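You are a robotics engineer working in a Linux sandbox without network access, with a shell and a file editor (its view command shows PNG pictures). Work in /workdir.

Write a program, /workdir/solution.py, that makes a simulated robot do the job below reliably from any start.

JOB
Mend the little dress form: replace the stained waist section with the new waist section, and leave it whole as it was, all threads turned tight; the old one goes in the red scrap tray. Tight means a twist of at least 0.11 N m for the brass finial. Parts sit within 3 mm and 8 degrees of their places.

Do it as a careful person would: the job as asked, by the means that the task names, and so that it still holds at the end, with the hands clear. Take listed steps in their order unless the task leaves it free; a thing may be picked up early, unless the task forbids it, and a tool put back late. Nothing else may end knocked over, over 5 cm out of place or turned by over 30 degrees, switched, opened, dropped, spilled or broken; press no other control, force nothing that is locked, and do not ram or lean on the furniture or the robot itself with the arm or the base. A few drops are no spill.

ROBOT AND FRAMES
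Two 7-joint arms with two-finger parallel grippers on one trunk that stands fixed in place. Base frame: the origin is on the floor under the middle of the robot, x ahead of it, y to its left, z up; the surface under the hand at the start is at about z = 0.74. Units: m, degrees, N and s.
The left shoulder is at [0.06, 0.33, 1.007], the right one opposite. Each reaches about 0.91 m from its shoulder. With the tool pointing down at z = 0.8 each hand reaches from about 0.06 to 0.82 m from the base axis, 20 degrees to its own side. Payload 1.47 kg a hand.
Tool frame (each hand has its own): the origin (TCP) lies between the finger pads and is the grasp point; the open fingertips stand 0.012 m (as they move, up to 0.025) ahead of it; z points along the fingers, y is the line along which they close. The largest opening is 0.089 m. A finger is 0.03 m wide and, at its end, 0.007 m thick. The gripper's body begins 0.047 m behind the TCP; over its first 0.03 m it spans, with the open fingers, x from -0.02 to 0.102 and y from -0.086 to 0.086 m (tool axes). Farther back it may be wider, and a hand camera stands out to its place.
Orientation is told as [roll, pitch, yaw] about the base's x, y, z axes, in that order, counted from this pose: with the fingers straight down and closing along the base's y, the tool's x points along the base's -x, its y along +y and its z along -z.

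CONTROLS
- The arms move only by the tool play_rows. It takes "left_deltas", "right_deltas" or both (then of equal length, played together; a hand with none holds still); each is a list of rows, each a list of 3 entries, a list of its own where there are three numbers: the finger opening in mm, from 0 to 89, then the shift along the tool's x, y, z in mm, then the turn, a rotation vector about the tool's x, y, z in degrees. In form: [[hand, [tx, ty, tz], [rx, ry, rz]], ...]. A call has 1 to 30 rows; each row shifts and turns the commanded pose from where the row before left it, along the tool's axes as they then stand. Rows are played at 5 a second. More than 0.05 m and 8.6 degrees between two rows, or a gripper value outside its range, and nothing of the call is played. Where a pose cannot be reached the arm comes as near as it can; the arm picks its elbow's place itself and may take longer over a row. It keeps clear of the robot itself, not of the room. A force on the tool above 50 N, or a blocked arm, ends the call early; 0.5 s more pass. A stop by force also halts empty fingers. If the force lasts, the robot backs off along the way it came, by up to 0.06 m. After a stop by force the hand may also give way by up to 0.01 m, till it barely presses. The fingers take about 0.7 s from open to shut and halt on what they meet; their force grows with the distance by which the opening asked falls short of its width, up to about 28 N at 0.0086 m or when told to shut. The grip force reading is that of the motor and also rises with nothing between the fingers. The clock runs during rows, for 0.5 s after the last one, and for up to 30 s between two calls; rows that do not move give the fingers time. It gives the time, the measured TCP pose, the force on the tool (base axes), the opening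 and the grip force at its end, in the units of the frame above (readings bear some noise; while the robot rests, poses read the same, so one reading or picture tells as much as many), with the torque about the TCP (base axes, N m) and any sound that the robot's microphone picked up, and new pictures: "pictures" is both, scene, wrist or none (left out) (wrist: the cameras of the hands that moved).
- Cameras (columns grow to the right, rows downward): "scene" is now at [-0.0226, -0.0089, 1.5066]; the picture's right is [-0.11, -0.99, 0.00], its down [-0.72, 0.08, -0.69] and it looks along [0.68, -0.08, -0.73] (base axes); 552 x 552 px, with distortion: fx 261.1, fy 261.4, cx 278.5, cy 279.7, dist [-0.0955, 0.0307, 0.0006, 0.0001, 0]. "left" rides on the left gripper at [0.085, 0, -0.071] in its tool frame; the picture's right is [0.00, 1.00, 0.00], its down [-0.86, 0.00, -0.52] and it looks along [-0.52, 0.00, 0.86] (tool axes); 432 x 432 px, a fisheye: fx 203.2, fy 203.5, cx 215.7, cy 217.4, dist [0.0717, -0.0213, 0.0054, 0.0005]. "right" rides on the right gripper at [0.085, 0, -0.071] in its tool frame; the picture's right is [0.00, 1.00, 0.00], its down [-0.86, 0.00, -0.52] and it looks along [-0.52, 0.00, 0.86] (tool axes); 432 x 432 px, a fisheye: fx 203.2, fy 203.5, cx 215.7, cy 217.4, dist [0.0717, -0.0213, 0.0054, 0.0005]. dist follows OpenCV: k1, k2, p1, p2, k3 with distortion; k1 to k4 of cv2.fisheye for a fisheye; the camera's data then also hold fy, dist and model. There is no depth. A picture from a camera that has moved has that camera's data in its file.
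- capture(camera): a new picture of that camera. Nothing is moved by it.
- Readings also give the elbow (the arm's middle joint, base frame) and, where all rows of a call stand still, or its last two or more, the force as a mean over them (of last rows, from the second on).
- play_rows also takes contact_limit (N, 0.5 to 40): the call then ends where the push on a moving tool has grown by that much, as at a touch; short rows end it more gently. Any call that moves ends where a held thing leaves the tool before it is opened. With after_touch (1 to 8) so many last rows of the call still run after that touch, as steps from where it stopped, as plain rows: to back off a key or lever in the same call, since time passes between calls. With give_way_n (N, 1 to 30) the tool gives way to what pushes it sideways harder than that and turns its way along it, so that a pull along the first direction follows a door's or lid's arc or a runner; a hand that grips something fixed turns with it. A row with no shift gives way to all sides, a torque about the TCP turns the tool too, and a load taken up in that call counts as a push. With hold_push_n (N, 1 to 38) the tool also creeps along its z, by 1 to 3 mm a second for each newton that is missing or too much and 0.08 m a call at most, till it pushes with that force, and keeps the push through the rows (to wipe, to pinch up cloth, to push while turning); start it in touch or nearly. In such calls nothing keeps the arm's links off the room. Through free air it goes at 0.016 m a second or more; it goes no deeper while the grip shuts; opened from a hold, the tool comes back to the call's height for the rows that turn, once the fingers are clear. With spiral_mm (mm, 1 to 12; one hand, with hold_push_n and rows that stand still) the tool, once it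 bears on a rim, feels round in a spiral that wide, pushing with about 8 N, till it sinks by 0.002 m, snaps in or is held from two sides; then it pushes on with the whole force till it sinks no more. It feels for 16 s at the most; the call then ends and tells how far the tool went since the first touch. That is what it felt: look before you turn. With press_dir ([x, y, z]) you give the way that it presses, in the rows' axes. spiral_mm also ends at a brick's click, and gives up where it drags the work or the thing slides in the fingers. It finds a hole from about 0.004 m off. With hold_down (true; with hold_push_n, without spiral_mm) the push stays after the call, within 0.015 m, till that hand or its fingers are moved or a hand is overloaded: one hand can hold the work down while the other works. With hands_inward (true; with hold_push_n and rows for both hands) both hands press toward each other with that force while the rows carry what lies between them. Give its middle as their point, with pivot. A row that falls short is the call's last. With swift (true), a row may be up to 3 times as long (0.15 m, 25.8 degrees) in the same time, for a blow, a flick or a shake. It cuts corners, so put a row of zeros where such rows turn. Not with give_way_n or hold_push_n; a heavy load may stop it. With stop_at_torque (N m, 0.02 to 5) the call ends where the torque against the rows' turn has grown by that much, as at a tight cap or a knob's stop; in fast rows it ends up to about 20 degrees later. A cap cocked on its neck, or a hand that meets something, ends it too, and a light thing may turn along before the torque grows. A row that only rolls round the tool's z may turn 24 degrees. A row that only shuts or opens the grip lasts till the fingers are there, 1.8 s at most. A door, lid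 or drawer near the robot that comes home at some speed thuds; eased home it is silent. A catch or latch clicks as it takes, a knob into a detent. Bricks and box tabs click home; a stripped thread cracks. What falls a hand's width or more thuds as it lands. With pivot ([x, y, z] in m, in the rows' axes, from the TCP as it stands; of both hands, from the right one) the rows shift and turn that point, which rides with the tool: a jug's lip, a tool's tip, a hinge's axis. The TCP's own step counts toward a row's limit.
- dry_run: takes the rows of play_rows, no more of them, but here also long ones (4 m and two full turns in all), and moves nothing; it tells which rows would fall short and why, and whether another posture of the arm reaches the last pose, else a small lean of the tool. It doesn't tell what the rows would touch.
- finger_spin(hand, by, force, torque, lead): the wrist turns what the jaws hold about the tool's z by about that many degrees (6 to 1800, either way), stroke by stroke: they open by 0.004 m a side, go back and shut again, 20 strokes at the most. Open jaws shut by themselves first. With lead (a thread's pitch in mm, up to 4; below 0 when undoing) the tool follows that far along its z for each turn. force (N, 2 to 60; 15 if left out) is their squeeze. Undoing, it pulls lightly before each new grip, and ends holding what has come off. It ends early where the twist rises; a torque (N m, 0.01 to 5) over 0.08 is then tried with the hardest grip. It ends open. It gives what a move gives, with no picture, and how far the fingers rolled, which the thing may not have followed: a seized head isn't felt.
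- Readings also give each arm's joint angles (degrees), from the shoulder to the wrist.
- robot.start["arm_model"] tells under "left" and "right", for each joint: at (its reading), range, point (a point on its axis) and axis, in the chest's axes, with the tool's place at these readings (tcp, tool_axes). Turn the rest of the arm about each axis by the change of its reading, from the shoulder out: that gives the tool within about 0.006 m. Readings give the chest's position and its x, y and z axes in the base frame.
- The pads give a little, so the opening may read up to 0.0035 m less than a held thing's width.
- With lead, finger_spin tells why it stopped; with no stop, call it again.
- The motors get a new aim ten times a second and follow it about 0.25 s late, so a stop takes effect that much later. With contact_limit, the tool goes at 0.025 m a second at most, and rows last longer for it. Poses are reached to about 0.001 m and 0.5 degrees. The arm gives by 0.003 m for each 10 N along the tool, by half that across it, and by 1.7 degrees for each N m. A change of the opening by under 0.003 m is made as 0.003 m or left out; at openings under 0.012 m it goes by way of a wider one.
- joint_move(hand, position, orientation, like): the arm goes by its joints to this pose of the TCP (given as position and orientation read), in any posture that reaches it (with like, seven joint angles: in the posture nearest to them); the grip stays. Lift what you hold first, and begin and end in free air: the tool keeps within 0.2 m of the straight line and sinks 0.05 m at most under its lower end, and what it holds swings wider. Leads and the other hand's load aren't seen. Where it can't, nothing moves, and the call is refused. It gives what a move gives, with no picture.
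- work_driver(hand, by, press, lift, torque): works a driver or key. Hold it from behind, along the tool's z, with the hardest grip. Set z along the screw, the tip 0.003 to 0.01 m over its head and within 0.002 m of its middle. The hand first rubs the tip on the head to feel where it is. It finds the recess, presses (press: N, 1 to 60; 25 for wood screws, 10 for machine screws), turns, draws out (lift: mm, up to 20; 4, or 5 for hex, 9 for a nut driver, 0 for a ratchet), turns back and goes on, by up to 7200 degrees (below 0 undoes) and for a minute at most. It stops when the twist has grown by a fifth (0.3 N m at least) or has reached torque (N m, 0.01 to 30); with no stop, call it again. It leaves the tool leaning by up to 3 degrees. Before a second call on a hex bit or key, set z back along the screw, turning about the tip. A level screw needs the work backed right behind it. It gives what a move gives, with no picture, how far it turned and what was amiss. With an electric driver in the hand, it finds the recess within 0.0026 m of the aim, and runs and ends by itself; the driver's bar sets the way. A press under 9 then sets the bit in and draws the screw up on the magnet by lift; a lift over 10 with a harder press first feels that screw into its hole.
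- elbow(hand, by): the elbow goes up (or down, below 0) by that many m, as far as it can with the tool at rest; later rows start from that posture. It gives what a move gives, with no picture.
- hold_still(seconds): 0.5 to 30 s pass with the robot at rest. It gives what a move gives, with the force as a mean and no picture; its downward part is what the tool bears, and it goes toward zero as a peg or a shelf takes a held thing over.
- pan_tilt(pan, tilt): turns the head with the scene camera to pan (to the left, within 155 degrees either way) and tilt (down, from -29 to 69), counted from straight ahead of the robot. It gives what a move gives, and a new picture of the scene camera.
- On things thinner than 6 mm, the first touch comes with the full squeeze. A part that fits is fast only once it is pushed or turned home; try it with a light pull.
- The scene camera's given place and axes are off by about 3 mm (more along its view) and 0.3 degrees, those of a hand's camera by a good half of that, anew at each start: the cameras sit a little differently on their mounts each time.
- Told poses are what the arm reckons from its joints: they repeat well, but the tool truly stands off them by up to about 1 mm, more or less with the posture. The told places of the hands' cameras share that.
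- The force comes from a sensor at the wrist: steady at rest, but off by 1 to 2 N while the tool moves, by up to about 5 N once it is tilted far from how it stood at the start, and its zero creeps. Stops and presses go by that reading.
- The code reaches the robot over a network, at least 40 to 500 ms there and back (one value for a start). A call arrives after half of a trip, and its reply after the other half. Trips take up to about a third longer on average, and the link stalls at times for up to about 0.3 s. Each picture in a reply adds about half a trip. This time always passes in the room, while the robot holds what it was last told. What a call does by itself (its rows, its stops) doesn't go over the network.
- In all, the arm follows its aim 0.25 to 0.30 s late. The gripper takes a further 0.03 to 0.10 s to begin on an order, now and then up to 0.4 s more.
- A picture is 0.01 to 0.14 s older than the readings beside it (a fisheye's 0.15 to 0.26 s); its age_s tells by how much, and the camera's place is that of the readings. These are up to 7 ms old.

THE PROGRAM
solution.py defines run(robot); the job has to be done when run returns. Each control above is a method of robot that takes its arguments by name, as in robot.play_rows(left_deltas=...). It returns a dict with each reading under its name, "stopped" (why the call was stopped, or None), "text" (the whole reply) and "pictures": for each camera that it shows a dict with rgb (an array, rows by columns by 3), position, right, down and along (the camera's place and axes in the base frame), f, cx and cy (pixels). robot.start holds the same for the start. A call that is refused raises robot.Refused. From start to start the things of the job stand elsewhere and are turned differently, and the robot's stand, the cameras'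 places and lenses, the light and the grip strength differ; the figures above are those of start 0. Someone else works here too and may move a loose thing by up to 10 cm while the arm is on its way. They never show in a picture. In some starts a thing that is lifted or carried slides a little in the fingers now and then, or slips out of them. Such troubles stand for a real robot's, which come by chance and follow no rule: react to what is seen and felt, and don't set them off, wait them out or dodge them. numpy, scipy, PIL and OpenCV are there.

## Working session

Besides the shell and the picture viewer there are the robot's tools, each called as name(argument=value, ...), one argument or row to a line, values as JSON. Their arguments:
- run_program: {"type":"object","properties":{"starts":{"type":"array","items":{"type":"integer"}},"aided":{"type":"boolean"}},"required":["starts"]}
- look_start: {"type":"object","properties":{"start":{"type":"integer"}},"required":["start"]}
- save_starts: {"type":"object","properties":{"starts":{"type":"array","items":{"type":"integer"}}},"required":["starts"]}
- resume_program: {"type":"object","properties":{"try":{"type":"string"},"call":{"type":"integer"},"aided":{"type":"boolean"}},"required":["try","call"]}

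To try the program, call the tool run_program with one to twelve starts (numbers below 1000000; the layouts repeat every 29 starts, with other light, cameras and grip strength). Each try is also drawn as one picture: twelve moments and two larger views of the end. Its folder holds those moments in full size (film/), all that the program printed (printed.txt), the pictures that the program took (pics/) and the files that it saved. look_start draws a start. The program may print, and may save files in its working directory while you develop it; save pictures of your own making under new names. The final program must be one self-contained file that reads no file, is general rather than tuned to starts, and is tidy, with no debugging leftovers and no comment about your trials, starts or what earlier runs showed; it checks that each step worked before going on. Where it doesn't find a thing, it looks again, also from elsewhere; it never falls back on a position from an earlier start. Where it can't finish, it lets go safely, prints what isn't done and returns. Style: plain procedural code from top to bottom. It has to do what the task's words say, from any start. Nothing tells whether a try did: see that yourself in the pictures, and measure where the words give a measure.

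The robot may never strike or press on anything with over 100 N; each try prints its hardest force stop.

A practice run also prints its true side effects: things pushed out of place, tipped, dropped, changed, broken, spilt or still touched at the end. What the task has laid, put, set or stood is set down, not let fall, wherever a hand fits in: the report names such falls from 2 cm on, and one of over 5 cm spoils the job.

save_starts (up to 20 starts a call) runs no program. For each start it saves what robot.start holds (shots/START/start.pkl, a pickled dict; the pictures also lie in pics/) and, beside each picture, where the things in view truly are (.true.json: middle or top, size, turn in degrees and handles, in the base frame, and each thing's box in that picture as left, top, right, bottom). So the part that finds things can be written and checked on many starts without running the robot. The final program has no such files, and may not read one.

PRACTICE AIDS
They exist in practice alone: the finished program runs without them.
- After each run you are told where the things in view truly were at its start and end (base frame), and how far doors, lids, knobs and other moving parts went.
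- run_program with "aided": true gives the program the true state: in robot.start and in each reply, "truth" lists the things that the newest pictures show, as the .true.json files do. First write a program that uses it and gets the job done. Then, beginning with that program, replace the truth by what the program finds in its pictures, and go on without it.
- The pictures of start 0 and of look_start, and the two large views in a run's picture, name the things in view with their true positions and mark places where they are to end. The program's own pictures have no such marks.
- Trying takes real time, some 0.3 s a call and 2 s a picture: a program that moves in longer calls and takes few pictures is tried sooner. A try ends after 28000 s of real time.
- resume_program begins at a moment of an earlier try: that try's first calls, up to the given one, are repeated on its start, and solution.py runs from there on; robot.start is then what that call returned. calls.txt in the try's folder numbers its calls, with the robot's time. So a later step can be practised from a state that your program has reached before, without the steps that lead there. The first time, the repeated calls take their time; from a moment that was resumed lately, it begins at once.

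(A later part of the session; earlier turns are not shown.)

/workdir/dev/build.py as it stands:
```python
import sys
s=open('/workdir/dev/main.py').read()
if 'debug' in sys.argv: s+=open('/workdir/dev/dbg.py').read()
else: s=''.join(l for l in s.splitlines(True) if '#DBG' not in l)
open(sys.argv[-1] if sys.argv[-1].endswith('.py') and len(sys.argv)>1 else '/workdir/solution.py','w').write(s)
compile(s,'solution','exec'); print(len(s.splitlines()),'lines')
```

run_program(
  starts=[4048,4049,4050,4051,4052,4053,4054,4055,4056,4057,4058,4059],
)

```text
start 4048: the program ran to its end; ended at 813 s after 490 calls; force stops 0; side effects: none; picture: runs/089_start4048/film.png
truly, at the start (base frame, m): dress form foot middle [0.662, 0.176, 0.86], turned -80.0 degrees; seat section middle [0.664, 0.176, 0.806], turned -80.0 degrees; hip section middle [0.664, 0.176, 0.828], turned -80.0 degrees; new waist section middle [0.533, 0.365, 0.755], turned -91.0 degrees; rib section middle [0.659, 0.175, 0.872], turned -80.0 degrees; bust section middle [0.657, 0.175, 0.894], turned -80.0 degrees; chest section middle [0.658, 0.175, 0.916], turned -80.0 degrees; shoulder section middle [0.662, 0.176, 0.938], turned -80.0 degrees; neck block middle [0.662, 0.176, 0.959], turned -80.0 degrees; brass finial middle [0.662, 0.176, 0.986], turned -80.0 degrees; stained waist section middle [0.662, 0.176, 0.85], turned -80.0 degrees; red scrap tray top [0.499, 0.026, 0.744], turned -79.0 degrees
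truly, at the end (base frame, m): dress form foot middle [0.662, 0.176, 0.86], turned -80.0 degrees; seat section middle [0.665, 0.176, 0.806], turned -80.0 degrees; hip section middle [0.665, 0.176, 0.828], turned -80.0 degrees; new waist section middle [0.662, 0.176, 0.85], turned -81.0 degrees; rib section middle [0.659, 0.176, 0.872], turned -80.0 degrees; bust section middle [0.657, 0.175, 0.894], turned -79.0 degrees; chest section middle [0.658, 0.175, 0.916], turned -78.0 degrees; shoulder section middle [0.662, 0.176, 0.938], turned -78.0 degrees; neck block middle [0.662, 0.176, 0.959], turned -79.0 degrees; brass finial middle [0.662, 0.176, 0.986], turned -76.0 degrees; stained waist section middle [0.501, 0.026, 0.755], turned -31.0 degrees; red scrap tray top [0.499, 0.026, 0.744], turned -79.0 degrees
The dress form is mended; its finial bore a twist of 0.27 N m.

start 4049: the program ran to its end; ended at 1002 s after 576 calls; force stops 0; side effects: none; picture: runs/089_start4049/film.png
truly, at the start (base frame, m): dress form foot middle [0.62, 0.17, 0.86], turned -129.0 degrees; seat section middle [0.622, 0.168, 0.806], turned -129.0 degrees; hip section middle [0.622, 0.168, 0.828], turned -129.0 degrees; new waist section middle [0.593, 0.346, 0.755], turned -86.0 degrees; rib section middle [0.618, 0.171, 0.872], turned -129.0 degrees; bust section middle [0.617, 0.173, 0.894], turned -129.0 degrees; chest section middle [0.617, 0.172, 0.916], turned -129.0 degrees; shoulder section middle [0.621, 0.169, 0.938], turned -129.0 degrees; neck block middle [0.62, 0.17, 0.959], turned -129.0 degrees; brass finial middle [0.62, 0.17, 0.986], turned -129.0 degrees; stained waist section middle [0.621, 0.17, 0.85], turned -129.0 degrees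; red scrap tray top [0.584, -0.012, 0.744], turned -92.0 degrees
truly, at the end (base frame, m): dress form foot middle [0.621, 0.17, 0.86], turned -129.0 degrees; seat section middle [0.623, 0.168, 0.806], turned -129.0 degrees; hip section middle [0.623, 0.168, 0.828], turned -129.0 degrees; new waist section middle [0.621, 0.169, 0.85], turned -129.0 degrees; rib section middle [0.619, 0.172, 0.872], turned -129.0 degrees; bust section middle [0.617, 0.172, 0.894], turned -129.0 degrees; chest section middle [0.618, 0.172, 0.916], turned -129.0 degrees; shoulder section middle [0.621, 0.169, 0.938], turned -129.0 degrees; neck block middle [0.622, 0.169, 0.959], turned -129.0 degrees; brass finial middle [0.621, 0.17, 0.986], turned -124.0 degrees; stained waist section middle [0.58, -0.012, 0.755], turned -95.0 degrees; red scrap tray top [0.584, -0.012, 0.744], turned -92.0 degrees
237 SLIP shoulder r[0.5213 0.1
237 RECOVER shoulder [0.5213 0
278 DRAG pinch shoulder 66.799
441 SLIP rib r[ 0.3693 -0.0242
441 RECOVER rib [ 0.3693 -0.02
The dress form is mended; its finial bore a twist of 0.22 N m.

start 4050: the program ran to its end; ended at 761 s after 501 calls; force stops 0; side effects: none; picture: runs/089_start4050/film.png
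truly, at the start (base frame, m): dress form foot middle [0.661, 0.148, 0.86], turned -103.0 degrees; seat section middle [0.663, 0.148, 0.806], turned -103.0 degrees; hip section middle [0.663, 0.148, 0.828], turned -103.0 degrees; new waist section middle [0.652, 0.34, 0.755], turned -58.0 degrees; rib section middle [0.658, 0.149, 0.872], turned -103.0 degrees; bust section middle [0.656, 0.149, 0.894], turned -103.0 degrees; chest section middle [0.658, 0.149, 0.916], turned -103.0 degrees; shoulder section middle [0.662, 0.148, 0.938], turned -103.0 degrees; neck block middle [0.661, 0.148, 0.959], turned -103.0 degrees; brass finial middle [0.661, 0.148, 0.986], turned -103.0 degrees; stained waist section middle [0.661, 0.148, 0.85], turned -103.0 degrees; red scrap tray top [0.65, -0.015, 0.744], turned -90.0 degrees
truly, at the end (base frame, m): dress form foot middle [0.661, 0.149, 0.86], turned -104.0 degrees; seat section middle [0.664, 0.148, 0.806], turned -104.0 degrees; hip section middle [0.664, 0.148, 0.828], turned -104.0 degrees; new waist section middle [0.662, 0.149, 0.85], turned -104.0 degrees; rib section middle [0.659, 0.15, 0.872], turned -104.0 degrees; bust section middle [0.657, 0.149, 0.894], turned -103.0 degrees; chest section middle [0.658, 0.149, 0.916], turned -103.0 degrees; shoulder section middle [0.662, 0.148, 0.938], turned -102.0 degrees; neck block middle [0.662, 0.149, 0.959], turned -101.0 degrees; brass finial middle [0.661, 0.149, 0.986], turned -94.0 degrees; stained waist section middle [0.647, -0.019, 0.755], turned -94.0 degrees; red scrap tray top [0.651, -0.014, 0.744], turned -90.0 degrees
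The dress form is mended; its finial bore a twist of 0.25 N m.

start 4051: the program ran to its end; ended at 856 s after 506 calls; force stops 0; side effects: none; picture: runs/089_start4051/film.png
truly, at the start (base frame, m): dress form foot middle [0.677, 0.121, 0.86], turned -53.0 degrees; seat section middle [0.679, 0.122, 0.806], turned -53.0 degrees; hip section middle [0.679, 0.122, 0.828], turned -53.0 degrees; new waist section middle [0.661, 0.308, 0.755], turned -82.0 degrees; rib section middle [0.675, 0.119, 0.872], turned -53.0 degrees; bust section middle [0.674, 0.118, 0.894], turned -53.0 degrees; chest section middle [0.675, 0.118, 0.916], turned -53.0 degrees; shoulder section middle [0.678, 0.121, 0.938], turned -53.0 degrees; neck block middle [0.678, 0.121, 0.959], turned -53.0 degrees; brass finial middle [0.677, 0.121, 0.986], turned -53.0 degrees; stained waist section middle [0.678, 0.121, 0.85], turned -53.0 degrees; red scrap tray top [0.601, -0.064, 0.744], turned -85.0 degrees
truly, at the end (base frame, m): dress form foot middle [0.677, 0.121, 0.86], turned -53.0 degrees; seat section middle [0.68, 0.122, 0.806], turned -55.0 degrees; hip section middle [0.679, 0.122, 0.828], turned -55.0 degrees; new waist section middle [0.678, 0.121, 0.85], turned -55.0 degrees; rib section middle [0.675, 0.119, 0.872], turned -55.0 degrees; bust section middle [0.674, 0.118, 0.894], turned -56.0 degrees; chest section middle [0.674, 0.119, 0.916], turned -56.0 degrees; shoulder section middle [0.678, 0.121, 0.938], turned -56.0 degrees; neck block middle [0.677, 0.12, 0.959], turned -56.0 degrees; brass finial middle [0.677, 0.121, 0.986], turned -57.0 degrees; stained waist section middle [0.602, -0.062, 0.755], turned -30.0 degrees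; red scrap tray top [0.601, -0.064, 0.744], turned -85.0 degrees
The dress form is mended; its finial bore a twist of 0.32 N m.

start 4052: the program ran to its end; ended at 875 s after 495 calls; force stops 0; side effects: none; picture: runs/089_start4052/film.png
truly, at the start (base frame, m): dress form foot middle [0.515, 0.076, 0.86], turned -74.0 degrees; seat section middle [0.517, 0.077, 0.806], turned -74.0 degrees; hip section middle [0.517, 0.077, 0.828], turned -74.0 degrees; new waist section middle [0.533, 0.246, 0.755], turned -92.0 degrees; rib section middle [0.512, 0.075, 0.872], turned -74.0 degrees; bust section middle [0.51, 0.075, 0.894], turned -74.0 degrees; chest section middle [0.511, 0.075, 0.916], turned -74.0 degrees; shoulder section middle [0.515, 0.076, 0.938], turned -74.0 degrees; neck block middle [0.515, 0.076, 0.959], turned -74.0 degrees; brass finial middle [0.515, 0.076, 0.986], turned -74.0 degrees; stained waist section middle [0.515, 0.076, 0.85], turned -74.0 degrees; red scrap tray top [0.484, -0.113, 0.744], turned -77.0 degrees; red scrap tray middle [0.484, -0.113, 0.752], turned -77.0 degrees
truly, at the end (base frame, m): dress form foot middle [0.514, 0.079, 0.86], turned -70.0 degrees; seat section middle [0.516, 0.079, 0.806], turned -70.0 degrees; hip section middle [0.516, 0.079, 0.828], turned -70.0 degrees; new waist section middle [0.514, 0.079, 0.85], turned -70.0 degrees; rib section middle [0.511, 0.078, 0.872], turned -71.0 degrees; bust section middle [0.509, 0.077, 0.894], turned -70.0 degrees; chest section middle [0.51, 0.077, 0.916], turned -69.0 degrees; shoulder section middle [0.514, 0.079, 0.938], turned -70.0 degrees; neck block middle [0.514, 0.079, 0.959], turned -64.0 degrees; brass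 finial middle [0.514, 0.079, 0.986], turned -61.0 degrees; stained waist section middle [0.484, -0.112, 0.755], turned -16.0 degrees; red scrap tray top [0.484, -0.113, 0.744], turned -77.0 degrees
The dress form is mended; its finial bore a twist of 0.26 N m.

start 4053: the program ran to its end; ended at 837 s after 499 calls; force stops 0; side effects: none; picture: runs/089_start4053/film.png
truly, at the start (base frame, m): dress form foot middle [0.587, 0.051, 0.86], turned -86.0 degrees; seat section middle [0.589, 0.051, 0.806], turned -86.0 degrees; hip section middle [0.589, 0.051, 0.828], turned -86.0 degrees; new waist section middle [0.57, 0.219, 0.755], turned -65.0 degrees; rib section middle [0.584, 0.05, 0.872], turned -86.0 degrees; bust section middle [0.582, 0.05, 0.894], turned -86.0 degrees; chest section middle [0.583, 0.05, 0.916], turned -86.0 degrees; shoulder section middle [0.587, 0.051, 0.938], turned -86.0 degrees; neck block middle [0.587, 0.051, 0.959], turned -86.0 degrees; brass finial middle [0.587, 0.051, 0.986], turned -86.0 degrees; stained waist section middle [0.587, 0.051, 0.85], turned -86.0 degrees; red scrap tray top [0.55, -0.115, 0.744], turned -90.0 degrees; red scrap tray middle [0.55, -0.115, 0.752], turned -90.0 degrees
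truly, at the end (base frame, m): dress form foot middle [0.587, 0.052, 0.86], turned -85.0 degrees; seat section middle [0.589, 0.051, 0.806], turned -85.0 degrees; hip section middle [0.589, 0.051, 0.828], turned -85.0 degrees; new waist section middle [0.587, 0.052, 0.85], turned -84.0 degrees; rib section middle [0.584, 0.051, 0.872], turned -85.0 degrees; bust section middle [0.582, 0.051, 0.894], turned -85.0 degrees; chest section middle [0.583, 0.051, 0.916], turned -85.0 degrees; shoulder section middle [0.588, 0.052, 0.938], turned -84.0 degrees; neck block middle [0.587, 0.052, 0.959], turned -85.0 degrees; brass finial middle [0.587, 0.052, 0.986], turned -73.0 degrees; stained waist section middle [0.542, -0.112, 0.755], turned -29.0 degrees; red scrap tray top [0.55, -0.115, 0.744], turned -90.0 degrees
The dress form is mended; its finial bore a twist of 0.28 N m.

start 4054: the program ran to its end; ended at 869 s after 486 calls; force stops 0; side effects: none; picture: runs/089_start4054/film.png
truly, at the start (base frame, m): dress form foot middle [0.476, -0.019, 0.86], turned -63.0 degrees; seat section middle [0.478, -0.018, 0.806], turned -63.0 degrees; hip section middle [0.478, -0.018, 0.828], turned -63.0 degrees; new waist section middle [0.529, 0.159, 0.755], turned -92.0 degrees; rib section middle [0.474, -0.02, 0.872], turned -63.0 degrees; bust section middle [0.472, -0.021, 0.894], turned -63.0 degrees; chest section middle [0.473, -0.021, 0.916], turned -63.0 degrees; shoulder section middle [0.477, -0.019, 0.938], turned -63.0 degrees; neck block middle [0.477, -0.019, 0.959], turned -63.0 degrees; brass finial middle [0.476, -0.019, 0.986], turned -63.0 degrees; stained waist section middle [0.477, -0.019, 0.85], turned -63.0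 degrees; red scrap tray top [0.513, -0.206, 0.744], turned -96.0 degrees; green spares tray middle [0.529, 0.159, 0.746], turned -92.0 degrees; red scrap tray middle [0.513, -0.206, 0.752], turned -96.0 degrees
truly, at the end (base frame, m): dress form foot middle [0.476, -0.019, 0.86], turned -61.0 degrees; seat section middle [0.478, -0.018, 0.806], turned -61.0 degrees; hip section middle [0.478, -0.018, 0.828], turned -61.0 degrees; new waist section middle [0.476, -0.019, 0.85], turned -61.0 degrees; rib section middle [0.473, -0.02, 0.872], turned -62.0 degrees; bust section middle [0.472, -0.021, 0.894], turned -60.0 degrees; chest section middle [0.473, -0.021, 0.916], turned -61.0 degrees; shoulder section middle [0.477, -0.019, 0.938], turned -61.0 degrees; neck block middle [0.476, -0.019, 0.959], turned -58.0 degrees; brass finial middle [0.476, -0.019, 0.986], turned -59.0 degrees; stained waist section middle [0.516, -0.203, 0.755], turned -30.0 degrees; red scrap tray top [0.513, -0.206, 0.744], turned -96.0 degrees
The dress form is mended; its finial bore a twist of 0.29 N m.

start 4055: the program ran to its end; ended at 860 s after 503 calls; force stops 0; side effects: none; picture: runs/089_start4055/film.png
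truly, at the start (base frame, m): dress form foot middle [0.6, 0.116, 0.86], turned -112.0 degrees; seat section middle [0.603, 0.115, 0.806], turned -112.0 degrees; hip section middle [0.602, 0.115, 0.828], turned -112.0 degrees; new waist section middle [0.659, 0.31, 0.755], turned -94.0 degrees; rib section middle [0.598, 0.117, 0.872], turned -112.0 degrees; bust section middle [0.596, 0.117, 0.894], turned -112.0 degrees; chest section middle [0.597, 0.117, 0.916], turned -112.0 degrees; shoulder section middle [0.601, 0.115, 0.938], turned -112.0 degrees; neck block middle [0.6, 0.116, 0.959], turned -112.0 degrees; brass finial middle [0.6, 0.116, 0.986], turned -112.0 degrees; stained waist section middle [0.601, 0.116, 0.85], turned -112.0 degrees; red scrap tray top [0.662, -0.062, 0.744], turned -89.0 degrees
truly, at the end (base frame, m): dress form foot middle [0.601, 0.115, 0.86], turned -111.0 degrees; seat section middle [0.603, 0.114, 0.806], turned -112.0 degrees; hip section middle [0.603, 0.114, 0.828], turned -113.0 degrees; new waist section middle [0.601, 0.115, 0.85], turned -113.0 degrees; rib section middle [0.598, 0.116, 0.872], turned -112.0 degrees; bust section middle [0.596, 0.117, 0.894], turned -112.0 degrees; chest section middle [0.597, 0.117, 0.916], turned -111.0 degrees; shoulder section middle [0.601, 0.115, 0.938], turned -111.0 degrees; neck block middle [0.601, 0.115, 0.959], turned -112.0 degrees; brass finial middle [0.601, 0.115, 0.986], turned -107.0 degrees; stained waist section middle [0.66, -0.063, 0.755], turned -139.0 degrees; red scrap tray top [0.663, -0.061, 0.744], turned -89.0 degrees
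The dress form is mended; its finial bore a twist of 0.30 N m.

start 4056: the program ran to its end; ended at 1010 s after 544 calls; force stops 0; side effects: none; picture: runs/089_start4056/film.png
truly, at the start (base frame, m): dress form foot middle [0.615, -0.043, 0.86], turned -85.0 degrees; seat section middle [0.617, -0.043, 0.806], turned -85.0 degrees; hip section middle [0.617, -0.043, 0.828], turned -85.0 degrees; new waist section middle [0.548, 0.131, 0.755], turned -112.0 degrees; rib section middle [0.612, -0.043, 0.872], turned -85.0 degrees; bust section middle [0.61, -0.043, 0.894], turned -85.0 degrees; chest section middle [0.611, -0.043, 0.916], turned -85.0 degrees; shoulder section middle [0.615, -0.043, 0.938], turned -85.0 degrees; neck block middle [0.615, -0.043, 0.959], turned -85.0 degrees; brass finial middle [0.615, -0.043, 0.986], turned -85.0 degrees; stained waist section middle [0.615, -0.043, 0.85], turned -85.0 degrees; red scrap tray top [0.536, -0.205, 0.744], turned -89.0 degrees
truly, at the end (base frame, m): dress form foot middle [0.614, -0.041, 0.86], turned -85.0 degrees; seat section middle [0.616, -0.04, 0.806], turned -86.0 degrees; hip section middle [0.616, -0.04, 0.828], turned -85.0 degrees; new waist section middle [0.614, -0.04, 0.85], turned -86.0 degrees; rib section middle [0.611, -0.041, 0.872], turned -85.0 degrees; bust section middle [0.61, -0.041, 0.894], turned -85.0 degrees; chest section middle [0.61, -0.041, 0.916], turned -84.0 degrees; shoulder section middle [0.615, -0.04, 0.938], turned -88.0 degrees; neck block middle [0.615, -0.041, 0.959], turned -86.0 degrees; brass finial middle [0.614, -0.041, 0.986], turned 41.0 degrees; stained waist section middle [0.537, -0.205, 0.755], turned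 -29.0 degrees; red scrap tray top [0.536, -0.205, 0.744], turned -89.0 degrees
182 BINDS l[ 0.6148 -0.0334  1
209 EASE
The dress form is mended; its finial bore a twist of 0.26 N m.

start 4057: the program ran to its end; ended at 953 s after 546 calls; force stops 0; side effects: none; picture: runs/089_start4057/film.png
truly, at the start (base frame, m): dress form foot middle [0.604, 0.017, 0.86], turned -97.0 degrees; seat section middle [0.607, 0.016, 0.806], turned -97.0 degrees; hip section middle [0.607, 0.016, 0.828], turned -97.0 degrees; new waist section middle [0.578, 0.176, 0.755], turned -91.0 degrees; rib section middle [0.602, 0.017, 0.872], turned -97.0 degrees; bust section middle [0.6, 0.017, 0.894], turned -97.0 degrees; chest section middle [0.601, 0.017, 0.916], turned -97.0 degrees; shoulder section middle [0.605, 0.017, 0.938], turned -97.0 degrees; neck block middle [0.604, 0.017, 0.959], turned -97.0 degrees; brass finial middle [0.604, 0.017, 0.986], turned -97.0 degrees; stained waist section middle [0.605, 0.017, 0.85], turned -97.0 degrees; red scrap tray top [0.488, -0.147, 0.744], turned -85.0 degrees
truly, at the end (base frame, m): dress form foot middle [0.605, 0.015, 0.86], turned -93.0 degrees; seat section middle [0.607, 0.015, 0.806], turned -95.0 degrees; hip section middle [0.607, 0.015, 0.828], turned -95.0 degrees; new waist section middle [0.605, 0.015, 0.85], turned -95.0 degrees; rib section middle [0.602, 0.015, 0.872], turned -93.0 degrees; bust section middle [0.6, 0.015, 0.894], turned -93.0 degrees; chest section middle [0.601, 0.015, 0.916], turned -93.0 degrees; shoulder section middle [0.606, 0.015, 0.938], turned -93.0 degrees; neck block middle [0.605, 0.015, 0.959], turned -93.0 degrees; brass finial middle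 [0.605, 0.015, 0.986], turned 34.0 degrees; stained waist section middle [0.483, -0.147, 0.755], turned -139.0 degrees; red scrap tray top [0.488, -0.147, 0.744], turned -85.0 degrees
146 BINDS r[0.6043 0.0066 1.00
172 EASE
The dress form is mended; its finial bore a twist of 0.28 N m.

start 4058: the program ran to its end; ended at 864 s after 523 calls; force stops 0; side effects: none; picture: runs/089_start4058/film.png
truly, at the start (base frame, m): dress form foot middle [0.61, 0.105, 0.86], turned -78.0 degrees; seat section middle [0.612, 0.106, 0.806], turned -78.0 degrees; hip section middle [0.612, 0.106, 0.828], turned -78.0 degrees; new waist section middle [0.614, 0.302, 0.755], turned -94.0 degrees; rib section middle [0.607, 0.105, 0.872], turned -78.0 degrees; bust section middle [0.605, 0.104, 0.894], turned -78.0 degrees; chest section middle [0.606, 0.104, 0.916], turned -78.0 degrees; shoulder section middle [0.611, 0.105, 0.938], turned -78.0 degrees; neck block middle [0.61, 0.105, 0.959], turned -78.0 degrees; brass finial middle [0.61, 0.105, 0.986], turned -78.0 degrees; stained waist section middle [0.61, 0.105, 0.85], turned -78.0 degrees; red scrap tray top [0.619, -0.064, 0.744], turned -90.0 degrees
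truly, at the end (base frame, m): dress form foot middle [0.61, 0.107, 0.86], turned -76.0 degrees; seat section middle [0.612, 0.108, 0.806], turned -76.0 degrees; hip section middle [0.612, 0.108, 0.828], turned -76.0 degrees; new waist section middle [0.61, 0.107, 0.85], turned -76.0 degrees; rib section middle [0.607, 0.106, 0.872], turned -77.0 degrees; bust section middle [0.605, 0.106, 0.894], turned -76.0 degrees; chest section middle [0.606, 0.106, 0.916], turned -77.0 degrees; shoulder section middle [0.61, 0.107, 0.938], turned -76.0 degrees; neck block middle [0.61, 0.107, 0.959], turned -76.0 degrees; brass finial middle [0.61, 0.107, 0.986], turned -70.0 degrees; stained waist section middle [0.62, -0.064, 0.755], turned -15.0 degrees; red scrap tray top [0.62, -0.064, 0.744], turned -90.0 degrees
551 SLIP shoulder l[ 0.3698 -0
551 RECOVER shoulder [ 0.3698 
The dress form is mended; its finial bore a twist of 0.30 N m.

start 4059: the program ran to its end; ended at 886 s after 527 calls; force stops 0; side effects: none; picture: runs/089_start4059/film.png
truly, at the start (base frame, m): dress form foot middle [0.576, 0.021, 0.86], turned -98.0 degrees; seat section middle [0.578, 0.02, 0.806], turned -98.0 degrees; hip section middle [0.578, 0.02, 0.828], turned -98.0 degrees; new waist section middle [0.602, 0.199, 0.755], turned -101.0 degrees; rib section middle [0.573, 0.021, 0.872], turned -98.0 degrees; bust section middle [0.571, 0.021, 0.894], turned -98.0 degrees; chest section middle [0.572, 0.021, 0.916], turned -98.0 degrees; shoulder section middle [0.576, 0.02, 0.938], turned -98.0 degrees; neck block middle [0.576, 0.021, 0.959], turned -98.0 degrees; brass finial middle [0.576, 0.021, 0.986], turned -98.0 degrees; stained waist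 section middle [0.576, 0.021, 0.85], turned -98.0 degrees; red scrap tray top [0.541, -0.151, 0.744], turned -87.0 degrees
truly, at the end (base frame, m): dress form foot middle [0.576, 0.021, 0.86], turned -97.0 degrees; seat section middle [0.578, 0.021, 0.806], turned -97.0 degrees; hip section middle [0.578, 0.021, 0.828], turned -97.0 degrees; new waist section middle [0.576, 0.021, 0.85], turned -96.0 degrees; rib section middle [0.573, 0.021, 0.872], turned -96.0 degrees; bust section middle [0.571, 0.021, 0.894], turned -95.0 degrees; chest section middle [0.572, 0.021, 0.916], turned -96.0 degrees; shoulder section middle [0.576, 0.021, 0.938], turned -96.0 degrees; neck block middle [0.577, 0.02, 0.959], turned -95.0 degrees; brass finial middle [0.576, 0.021, 0.986], turned -92.0 degrees; stained waist section middle [0.536, -0.15, 0.755], turned -123.0 degrees; red scrap tray top [0.542, -0.15, 0.744], turned -87.0 degrees
545 SHORT (([0.37  , 0.1816, 0
The dress form is mended; its finial bore a twist of 0.31 N m.
```

```bash
cd /workdir && grep -B3 -A5 SHORT runs/089_start4059/log.txt | cut -c1-200; python3 dev/build.py && grep -c -E 'DBG|say\(|record\(|truth|open\(|pickle' solution.py; awk 'length>120' solution.py | wc -l; cp solution.py tmp/final_090.py; md5sum solution.py
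```

```text
539 ---- chest post
542 take chest right (([0.37  , 0.1816, 0.7665]), (90.60424701572148), 60) None
544 follow chest [0.3739 0.1917 0.7416] yaw -89 up 1.00 q0.94 
545 SHORT (([0.37  , 0.1816, 0.7665]), (90.60424701572148), 60) r[0.3715 0.1804 0.8234] 91/60 F[0.4, -0.1, -0.2] M[-0.05, 0.1, 0.09] g82.8
556 take chest right (([0.3703, 0.1817, 0.7665]), (90.5519535840989), 60) None
557 follow chest [0.3741 0.1914 0.7413] yaw -90 up 1.00 q0.94 
561 follow chest [0.3744 0.191  0.7408] yaw -90 up 1.00 q0.91 
563 grip chest r[0.3704 0.1816 0.7662] 91/60 F[0.4, 0.1, -0.1] M[-0.08, 0.11, 0.1] g55.1
568 form [0.5756 0.0201 0.7951] -95.2 q0.72 
1501 lines
0
0
a1f691275a844ad5c1ccff4955126f51  solution.py
```

run_program(
  starts=[4060,4061,4062,4063,4064,4065,4066,4067,4068,4069,4070,4071],
)

```text
start 4060: the program ran to its end; ended at 940 s after 570 calls; force stops 0; side effects: none; picture: runs/090_start4060/film.png
truly, at the start (base frame, m): dress form foot middle [0.585, 0.008, 0.86], turned -95.0 degrees; seat section middle [0.588, 0.008, 0.806], turned -95.0 degrees; hip section middle [0.588, 0.008, 0.828], turned -95.0 degrees; new waist section middle [0.553, 0.171, 0.755], turned -96.0 degrees; rib section middle [0.583, 0.008, 0.872], turned -95.0 degrees; bust section middle [0.581, 0.008, 0.894], turned -95.0 degrees; chest section middle [0.582, 0.008, 0.916], turned -95.0 degrees; shoulder section middle [0.586, 0.008, 0.938], turned -95.0 degrees; neck block middle [0.586, 0.008, 0.959], turned -95.0 degrees; brass finial middle [0.585, 0.008, 0.986], turned -95.0 degrees; stained waist section middle [0.586, 0.008, 0.85], turned -95.0 degrees; red scrap tray top [0.483, -0.154, 0.744], turned -91.0 degrees
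truly, at the end (base frame, m): dress form foot middle [0.586, 0.007, 0.86], turned -90.0 degrees; seat section middle [0.588, 0.007, 0.806], turned -90.0 degrees; hip section middle [0.588, 0.006, 0.828], turned -91.0 degrees; new waist section middle [0.586, 0.006, 0.85], turned -91.0 degrees; rib section middle [0.583, 0.007, 0.872], turned -89.0 degrees; bust section middle [0.581, 0.006, 0.894], turned -90.0 degrees; chest section middle [0.582, 0.007, 0.916], turned -89.0 degrees; shoulder section middle [0.587, 0.007, 0.938], turned -90.0 degrees; neck block middle [0.586, 0.007, 0.959], turned -90.0 degrees; brass finial middle [0.586, 0.007, 0.986], turned -86.0 degrees; stained waist section middle [0.477, -0.156, 0.755], turned -94.0 degrees; red scrap tray top [0.483, -0.154, 0.744], turned -91.0 degrees
The dress form is mended; its finial bore a twist of 0.26 N m.

start 4061: the program ran to its end; ended at 906 s after 550 calls; force stops 0; side effects: none; picture: runs/090_start4061/film.png
truly, at the start (base frame, m): dress form foot middle [0.559, 0.029, 0.86], turned -111.0 degrees; seat section middle [0.562, 0.028, 0.806], turned -111.0 degrees; hip section middle [0.562, 0.028, 0.828], turned -111.0 degrees; new waist section middle [0.575, 0.193, 0.755], turned -89.0 degrees; rib section middle [0.557, 0.03, 0.872], turned -111.0 degrees; bust section middle [0.555, 0.031, 0.894], turned -111.0 degrees; chest section middle [0.556, 0.03, 0.916], turned -111.0 degrees; shoulder section middle [0.56, 0.029, 0.938], turned -111.0 degrees; neck block middle [0.559, 0.029, 0.959], turned -111.0 degrees; brass finial middle [0.559, 0.029, 0.986], turned -111.0 degrees; stained waist section middle [0.56, 0.029, 0.85], turned -111.0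 degrees; red scrap tray top [0.482, -0.175, 0.744], turned -105.0 degrees; red scrap tray middle [0.482, -0.175, 0.752], turned -105.0 degrees
truly, at the end (base frame, m): dress form foot middle [0.56, 0.029, 0.86], turned -111.0 degrees; seat section middle [0.562, 0.029, 0.806], turned -112.0 degrees; hip section middle [0.562, 0.029, 0.828], turned -112.0 degrees; new waist section middle [0.56, 0.03, 0.85], turned -111.0 degrees; rib section middle [0.557, 0.03, 0.872], turned -110.0 degrees; bust section middle [0.555, 0.031, 0.894], turned -110.0 degrees; chest section middle [0.556, 0.03, 0.916], turned -110.0 degrees; shoulder section middle [0.56, 0.029, 0.938], turned -110.0 degrees; neck block middle [0.56, 0.03, 0.959], turned -112.0 degrees; brass finial middle [0.56, 0.029, 0.986], turned -93.0 degrees; stained waist section middle [0.477, -0.172, 0.755], turned -109.0 degrees; red scrap tray top [0.482, -0.175, 0.744], turned -105.0 degrees
The dress form is mended; its finial bore a twist of 0.24 N m.

start 4062: the program ran to its end; ended at 873 s after 487 calls; force stops 0; side effects: none; picture: runs/090_start4062/film.png
truly, at the start (base frame, m): dress form foot middle [0.471, -0.019, 0.86], turned -79.0 degrees; seat section middle [0.473, -0.019, 0.806], turned -79.0 degrees; hip section middle [0.473, -0.019, 0.828], turned -79.0 degrees; new waist section middle [0.562, 0.165, 0.755], turned -91.0 degrees; rib section middle [0.468, -0.02, 0.872], turned -79.0 degrees; bust section middle [0.466, -0.02, 0.894], turned -79.0 degrees; chest section middle [0.467, -0.02, 0.916], turned -79.0 degrees; shoulder section middle [0.471, -0.019, 0.938], turned -79.0 degrees; neck block middle [0.471, -0.019, 0.959], turned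 -79.0 degrees; brass finial middle [0.471, -0.019, 0.986], turned -79.0 degrees; stained waist section middle [0.471, -0.019, 0.85], turned -79.0 degrees; red scrap tray top [0.523, -0.198, 0.744], turned -104.0 degrees
truly, at the end (base frame, m): dress form foot middle [0.471, -0.017, 0.86], turned -79.0 degrees; seat section middle [0.473, -0.017, 0.806], turned -81.0 degrees; hip section middle [0.473, -0.017, 0.828], turned -81.0 degrees; new waist section middle [0.471, -0.017, 0.85], turned -80.0 degrees; rib section middle [0.468, -0.017, 0.872], turned -80.0 degrees; bust section middle [0.466, -0.018, 0.894], turned -80.0 degrees; chest section middle [0.467, -0.018, 0.916], turned -80.0 degrees; shoulder section middle [0.471, -0.017, 0.938], turned -81.0 degrees; neck block middle [0.471, -0.017, 0.959], turned -81.0 degrees; brass finial middle [0.471, -0.017, 0.986], turned -76.0 degrees; stained waist section middle [0.524, -0.199, 0.755], turned -30.0 degrees; red scrap tray top [0.523, -0.199, 0.744], turned -104.0 degrees
The dress form is mended; its finial bore a twist of 0.24 N m.

start 4063: the program ran to its end; ended at 830 s after 491 calls; force stops 0; side effects: none; picture: runs/090_start4063/film.png
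truly, at the start (base frame, m): dress form foot middle [0.5, 0.088, 0.86], turned -73.0 degrees; seat section middle [0.502, 0.089, 0.806], turned -73.0 degrees; hip section middle [0.502, 0.089, 0.828], turned -73.0 degrees; new waist section middle [0.623, 0.264, 0.755], turned -86.0 degrees; rib section middle [0.497, 0.087, 0.872], turned -73.0 degrees; bust section middle [0.495, 0.087, 0.894], turned -73.0 degrees; chest section middle [0.497, 0.087, 0.916], turned -73.0 degrees; shoulder section middle [0.501, 0.088, 0.938], turned -73.0 degrees; neck block middle [0.5, 0.088, 0.959], turned -73.0 degrees; brass finial middle [0.5, 0.088, 0.986], turned -73.0 degrees; stained waist section middle [0.5, 0.088, 0.85], turned -73.0 degrees; red scrap tray top [0.524, -0.093, 0.744], turned -106.0 degrees; red scrap tray middle [0.524, -0.093, 0.752], turned -106.0 degrees
truly, at the end (base frame, m): dress form foot middle [0.5, 0.09, 0.86], turned -72.0 degrees; seat section middle [0.501, 0.091, 0.806], turned -72.0 degrees; hip section middle [0.502, 0.091, 0.828], turned -72.0 degrees; new waist section middle [0.5, 0.091, 0.85], turned -72.0 degrees; rib section middle [0.497, 0.089, 0.872], turned -71.0 degrees; bust section middle [0.495, 0.089, 0.894], turned -72.0 degrees; chest section middle [0.496, 0.089, 0.916], turned -73.0 degrees; shoulder section middle [0.5, 0.091, 0.938], turned -72.0 degrees; neck block middle [0.5, 0.091, 0.959], turned -75.0 degrees; brass finial middle [0.5, 0.09, 0.986], turned -71.0 degrees; stained waist section middle [0.522, -0.091, 0.755], turned -15.0 degrees; red scrap tray top [0.524, -0.093, 0.744], turned -106.0 degrees
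The dress form is mended; its finial bore a twist of 0.30 N m.

start 4064: the program ran to its end; ended at 772 s after 504 calls; force stops 0; side effects: none; picture: runs/090_start4064/film.png
truly, at the start (base frame, m): dress form foot middle [0.618, 0.129, 0.86], turned -100.0 degrees; seat section middle [0.62, 0.128, 0.806], turned -100.0 degrees; hip section middle [0.62, 0.128, 0.828], turned -100.0 degrees; new waist section middle [0.567, 0.31, 0.755], turned -89.0 degrees; rib section middle [0.615, 0.129, 0.872], turned -100.0 degrees; bust section middle [0.613, 0.13, 0.894], turned -100.0 degrees; chest section middle [0.614, 0.129, 0.916], turned -100.0 degrees; shoulder section middle [0.618, 0.129, 0.938], turned -100.0 degrees; neck block middle [0.618, 0.129, 0.959], turned -100.0 degrees; brass finial middle [0.618, 0.129, 0.986], turned -100.0 degrees; stained waist section middle [0.618, 0.129, 0.85], turned -100.0 degrees; red scrap tray top [0.56, -0.048, 0.744], turned -79.0 degrees; red scrap tray middle [0.56, -0.048, 0.752], turned -79.0 degrees
truly, at the end (base frame, m): dress form foot middle [0.617, 0.129, 0.86], turned -100.0 degrees; seat section middle [0.62, 0.129, 0.806], turned -101.0 degrees; hip section middle [0.62, 0.129, 0.828], turned -101.0 degrees; new waist section middle [0.618, 0.129, 0.85], turned -101.0 degrees; rib section middle [0.614, 0.129, 0.872], turned -101.0 degrees; bust section middle [0.612, 0.13, 0.894], turned -100.0 degrees; chest section middle [0.613, 0.13, 0.916], turned -100.0 degrees; shoulder section middle [0.618, 0.129, 0.938], turned -100.0 degrees; neck block middle [0.617, 0.129, 0.959], turned -100.0 degrees; brass finial middle [0.617, 0.129, 0.986], turned -86.0 degrees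; stained waist section middle [0.551, -0.048, 0.755], turned -125.0 degrees; red scrap tray top [0.56, -0.048, 0.744], turned -79.0 degrees
The dress form is mended; its finial bore a twist of 0.19 N m.

start 4065: the program ran to its end; ended at 967 s after 897 calls; force stops 0; side effects: none; picture: runs/090_start4065/film.png
truly, at the start (base frame, m): dress form foot middle [0.519, 0.14, 0.86], turned -101.0 degrees; seat section middle [0.522, 0.139, 0.806], turned -101.0 degrees; hip section middle [0.522, 0.139, 0.828], turned -101.0 degrees; new waist section middle [0.582, 0.3, 0.755], turned -91.0 degrees; rib section middle [0.517, 0.14, 0.872], turned -101.0 degrees; bust section middle [0.515, 0.141, 0.894], turned -101.0 degrees; chest section middle [0.516, 0.14, 0.916], turned -101.0 degrees; shoulder section middle [0.52, 0.14, 0.938], turned -101.0 degrees; neck block middle [0.52, 0.14, 0.959], turned -101.0 degrees; brass finial middle [0.519, 0.14, 0.986], turned -101.0 degrees; stained waist section middle [0.52, 0.14, 0.85], turned -101.0 degrees; red scrap tray top [0.618, -0.043, 0.744], turned -76.0 degrees
truly, at the end (base frame, m): dress form foot middle [0.519, 0.139, 0.86], turned -102.0 degrees; seat section middle [0.522, 0.139, 0.806], turned -101.0 degrees; hip section middle [0.521, 0.139, 0.828], turned -101.0 degrees; new waist section middle [0.52, 0.139, 0.85], turned -101.0 degrees; rib section middle [0.517, 0.14, 0.872], turned -100.0 degrees; bust section middle [0.515, 0.14, 0.894], turned -101.0 degrees; chest section middle [0.516, 0.14, 0.916], turned -102.0 degrees; shoulder section middle [0.52, 0.139, 0.938], turned -101.0 degrees; neck block middle [0.243, -0.117, 0.754], turned -113.0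 degrees; brass finial middle [0.368, 0.455, 0.757], turned -59.0 degrees; stained waist section middle [0.62, -0.042, 0.755], turned -109.0 degrees; red scrap tray top [0.619, -0.043, 0.744], turned -76.0 degrees
Not finished: the neck is not to be found. On the post: new waist, rib, bust, chest, shoulder.

start 4066: the program ran to its end; ended at 785 s after 499 calls; force stops 0; side effects: none; picture: runs/090_start4066/film.png
truly, at the start (base frame, m): dress form foot middle [0.634, 0.175, 0.86], turned -132.0 degrees; seat section middle [0.635, 0.173, 0.806], turned -132.0 degrees; hip section middle [0.635, 0.173, 0.828], turned -132.0 degrees; new waist section middle [0.545, 0.349, 0.755], turned -87.0 degrees; rib section middle [0.631, 0.177, 0.872], turned -132.0 degrees; bust section middle [0.63, 0.178, 0.894], turned -132.0 degrees; chest section middle [0.631, 0.177, 0.916], turned -132.0 degrees; shoulder section middle [0.634, 0.174, 0.938], turned -132.0 degrees; neck block middle [0.634, 0.175, 0.959], turned -132.0 degrees; brass finial middle [0.634, 0.175, 0.986], turned -132.0 degrees; stained waist section middle [0.634, 0.175, 0.85], turned -132.0 degrees; red scrap tray top [0.572, -0.007, 0.744], turned -86.0 degrees
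truly, at the end (base frame, m): dress form foot middle [0.634, 0.175, 0.86], turned -132.0 degrees; seat section middle [0.636, 0.174, 0.806], turned -132.0 degrees; hip section middle [0.636, 0.174, 0.828], turned -132.0 degrees; new waist section middle [0.634, 0.175, 0.85], turned -132.0 degrees; rib section middle [0.631, 0.177, 0.872], turned -131.0 degrees; bust section middle [0.631, 0.178, 0.894], turned -132.0 degrees; chest section middle [0.631, 0.178, 0.916], turned -132.0 degrees; shoulder section middle [0.634, 0.175, 0.938], turned -133.0 degrees; neck block middle [0.634, 0.175, 0.959], turned -133.0 degrees; brass finial middle [0.634, 0.175, 0.986], turned -129.0 degrees; stained waist section middle [0.569, -0.009, 0.755], turned -125.0 degrees; red scrap tray top [0.572, -0.006, 0.744], turned -86.0 degrees
The dress form is mended; its finial bore a twist of 0.36 N m.

start 4067: the program ran to its end; ended at 906 s after 504 calls; force stops 0; side effects: none; picture: runs/090_start4067/film.png
truly, at the start (base frame, m): dress form foot middle [0.664, 0.09, 0.86], turned -104.0 degrees; seat section middle [0.666, 0.09, 0.806], turned -104.0 degrees; hip section middle [0.666, 0.09, 0.828], turned -104.0 degrees; new waist section middle [0.53, 0.263, 0.755], turned -84.0 degrees; rib section middle [0.661, 0.091, 0.872], turned -105.0 degrees; bust section middle [0.659, 0.091, 0.894], turned -105.0 degrees; chest section middle [0.66, 0.091, 0.916], turned -105.0 degrees; shoulder section middle [0.664, 0.09, 0.938], turned -105.0 degrees; neck block middle [0.664, 0.09, 0.959], turned -105.0 degrees; brass finial middle [0.664, 0.09, 0.986], turned -104.0 degrees; stained waist section middle [0.664, 0.09, 0.85], turned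 -105.0 degrees; red scrap tray top [0.572, -0.099, 0.744], turned -75.0 degrees; green spares tray middle [0.53, 0.263, 0.746], turned -84.0 degrees
truly, at the end (base frame, m): dress form foot middle [0.664, 0.091, 0.86], turned -105.0 degrees; seat section middle [0.667, 0.091, 0.806], turned -105.0 degrees; hip section middle [0.667, 0.091, 0.828], turned -105.0 degrees; new waist section middle [0.664, 0.091, 0.85], turned -105.0 degrees; rib section middle [0.661, 0.092, 0.872], turned -106.0 degrees; bust section middle [0.659, 0.093, 0.894], turned -105.0 degrees; chest section middle [0.66, 0.092, 0.916], turned -105.0 degrees; shoulder section middle [0.664, 0.091, 0.938], turned -105.0 degrees; neck block middle [0.665, 0.091, 0.959], turned -105.0 degrees; brass finial middle [0.664, 0.091, 0.986], turned -90.0 degrees; stained waist section middle [0.569, -0.098, 0.755], turned -125.0 degrees; red scrap tray top [0.572, -0.098, 0.744], turned -75.0 degrees
The dress form is mended; its finial bore a twist of 0.27 N m.

start 4068: the program ran to its end; ended at 863 s after 508 calls; force stops 0; side effects: none; picture: runs/090_start4068/film.png
truly, at the start (base frame, m): dress form foot middle [0.513, 0.011, 0.86], turned -75.0 degrees; seat section middle [0.515, 0.011, 0.806], turned -75.0 degrees; hip section middle [0.515, 0.011, 0.828], turned -75.0 degrees; new waist section middle [0.574, 0.205, 0.755], turned -102.0 degrees; rib section middle [0.511, 0.01, 0.872], turned -75.0 degrees; bust section middle [0.509, 0.009, 0.894], turned -75.0 degrees; chest section middle [0.51, 0.01, 0.916], turned -75.0 degrees; shoulder section middle [0.514, 0.011, 0.938], turned -75.0 degrees; neck block middle [0.513, 0.011, 0.959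], turned -75.0 degrees; brass finial middle [0.513, 0.011, 0.986], turned -75.0 degrees; stained waist section middle [0.513, 0.011, 0.85], turned -75.0 degrees; red scrap tray top [0.501, -0.17, 0.744], turned -94.0 degrees
truly, at the end (base frame, m): dress form foot middle [0.513, 0.011, 0.86], turned -75.0 degrees; seat section middle [0.516, 0.011, 0.806], turned -76.0 degrees; hip section middle [0.516, 0.011, 0.828], turned -76.0 degrees; new waist section middle [0.514, 0.01, 0.85], turned -75.0 degrees; rib section middle [0.511, 0.01, 0.872], turned -76.0 degrees; bust section middle [0.509, 0.009, 0.894], turned -76.0 degrees; chest section middle [0.51, 0.01, 0.916], turned -76.0 degrees; shoulder section middle [0.514, 0.011, 0.938], turned -76.0 degrees; neck block middle [0.514, 0.011, 0.959], turned -77.0 degrees; brass finial middle [0.513, 0.011, 0.986], turned -67.0 degrees; stained waist section middle [0.503, -0.169, 0.755], turned -31.0 degrees; red scrap tray top [0.501, -0.17, 0.744], turned -94.0 degrees
The dress form is mended; its finial bore a twist of 0.26 N m.

start 4069: the program ran to its end; ended at 1090 s after 617 calls; force stops 0; side effects: none; picture: runs/090_start4069/film.png
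truly, at the start (base frame, m): dress form foot middle [0.653, 0.174, 0.86], turned -74.0 degrees; seat section middle [0.656, 0.175, 0.806], turned -74.0 degrees; hip section middle [0.656, 0.175, 0.828], turned -74.0 degrees; new waist section middle [0.65, 0.346, 0.755], turned -100.0 degrees; rib section middle [0.651, 0.173, 0.872], turned -74.0 degrees; bust section middle [0.649, 0.173, 0.894], turned -74.0 degrees; chest section middle [0.65, 0.173, 0.916], turned -74.0 degrees; shoulder section middle [0.654, 0.174, 0.938], turned -74.0 degrees; neck block middle [0.654, 0.174, 0.959], turned -74.0 degrees; brass finial middle [0.653, 0.174, 0.986], turned -74.0 degrees; stained waist section middle [0.654, 0.174, 0.85], turned -74.0 degrees; red scrap tray top [0.648, 0.004, 0.744], turned -93.0 degrees
truly, at the end (base frame, m): dress form foot middle [0.654, 0.174, 0.86], turned -74.0 degrees; seat section middle [0.656, 0.175, 0.806], turned -74.0 degrees; hip section middle [0.656, 0.175, 0.828], turned -74.0 degrees; new waist section middle [0.653, 0.174, 0.85], turned -75.0 degrees; rib section middle [0.651, 0.173, 0.872], turned -75.0 degrees; bust section middle [0.649, 0.173, 0.894], turned -75.0 degrees; chest section middle [0.65, 0.173, 0.916], turned -75.0 degrees; shoulder section middle [0.654, 0.174, 0.938], turned -74.0 degrees; neck block middle [0.654, 0.174, 0.959], turned -74.0 degrees; brass finial middle [0.654, 0.174, 0.986], turned 62.0 degrees; stained waist section middle [0.649, 0.005, 0.755], turned -31.0 degrees; red scrap tray top [0.648, 0.004, 0.744], turned -93.0 degrees
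The dress form is mended; its finial bore a twist of 0.21 N m.

start 4070: the program ran to its end; ended at 841 s after 487 calls; force stops 0; side effects: none; picture: runs/090_start4070/film.png
truly, at the start (base frame, m): dress form foot middle [0.584, 0.136, 0.86], turned -94.0 degrees; seat section middle [0.587, 0.135, 0.806], turned -94.0 degrees; hip section middle [0.586, 0.135, 0.828], turned -94.0 degrees; new waist section middle [0.633, 0.311, 0.755], turned -100.0 degrees; rib section middle [0.581, 0.136, 0.872], turned -94.0 degrees; bust section middle [0.579, 0.136, 0.894], turned -94.0 degrees; chest section middle [0.581, 0.136, 0.916], turned -94.0 degrees; shoulder section middle [0.585, 0.135, 0.938], turned -94.0 degrees; neck block middle [0.584, 0.135, 0.959], turned -94.0 degrees; brass finial middle [0.584, 0.136, 0.986], turned -94.0 degrees; stained waist section middle [0.584, 0.136, 0.85], turned -94.0 degrees; red scrap tray top [0.623, -0.056, 0.744], turned -88.0 degrees
truly, at the end (base frame, m): dress form foot middle [0.584, 0.136, 0.86], turned -94.0 degrees; seat section middle [0.587, 0.136, 0.806], turned -93.0 degrees; hip section middle [0.587, 0.136, 0.828], turned -93.0 degrees; new waist section middle [0.585, 0.135, 0.85], turned -92.0 degrees; rib section middle [0.582, 0.135, 0.872], turned -93.0 degrees; bust section middle [0.579, 0.136, 0.894], turned -92.0 degrees; chest section middle [0.58, 0.135, 0.916], turned -91.0 degrees; shoulder section middle [0.585, 0.136, 0.938], turned -91.0 degrees; neck block middle [0.584, 0.136, 0.959], turned -91.0 degrees; brass finial middle [0.584, 0.136, 0.986], turned -82.0 degrees; stained waist section middle [0.617, -0.06, 0.755], turned -109.0 degrees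; red scrap tray top [0.624, -0.056, 0.744], turned -88.0 degrees
The dress form is mended; its finial bore a twist of 0.23 N m.

start 4071: the program ran to its end; ended at 1140 s after 637 calls; force stops 0; side effects: none; picture: runs/090_start4071/film.png
truly, at the start (base frame, m): dress form foot middle [0.665, -0.023, 0.86], turned -74.0 degrees; seat section middle [0.668, -0.022, 0.806], turned -74.0 degrees; hip section middle [0.667, -0.022, 0.828], turned -74.0 degrees; new waist section middle [0.58, 0.143, 0.755], turned -86.0 degrees; rib section middle [0.663, -0.024, 0.872], turned -74.0 degrees; bust section middle [0.661, -0.024, 0.894], turned -74.0 degrees; chest section middle [0.662, -0.024, 0.916], turned -74.0 degrees; shoulder section middle [0.666, -0.023, 0.938], turned -74.0 degrees; neck block middle [0.665, -0.023, 0.959], turned -74.0 degrees; brass finial middle [0.665, -0.023, 0.986], turned -74.0 degrees; stained waist section middle [0.666, -0.023, 0.85], turned -74.0 degrees; red scrap tray top [0.486, -0.202, 0.744], turned -109.0 degrees
truly, at the end (base frame, m): dress form foot middle [0.661, -0.018, 0.86], turned -62.0 degrees; seat section middle [0.663, -0.017, 0.806], turned -61.0 degrees; hip section middle [0.663, -0.017, 0.828], turned -61.0 degrees; new waist section middle [0.661, -0.018, 0.85], turned -61.0 degrees; rib section middle [0.658, -0.02, 0.872], turned -62.0 degrees; bust section middle [0.657, -0.021, 0.894], turned -61.0 degrees; chest section middle [0.658, -0.02, 0.916], turned -62.0 degrees; shoulder section middle [0.661, -0.018, 0.938], turned -62.0 degrees; neck block middle [0.661, -0.018, 0.959], turned -60.0 degrees; brass finial middle [0.661, -0.018, 0.986], turned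 -13.0 degrees; stained waist section middle [0.489, -0.201, 0.755], turned -44.0 degrees; red scrap tray top [0.486, -0.203, 0.744], turned -109.0 degrees
The dress form is mended; its finial bore a twist of 0.26 N m.
```

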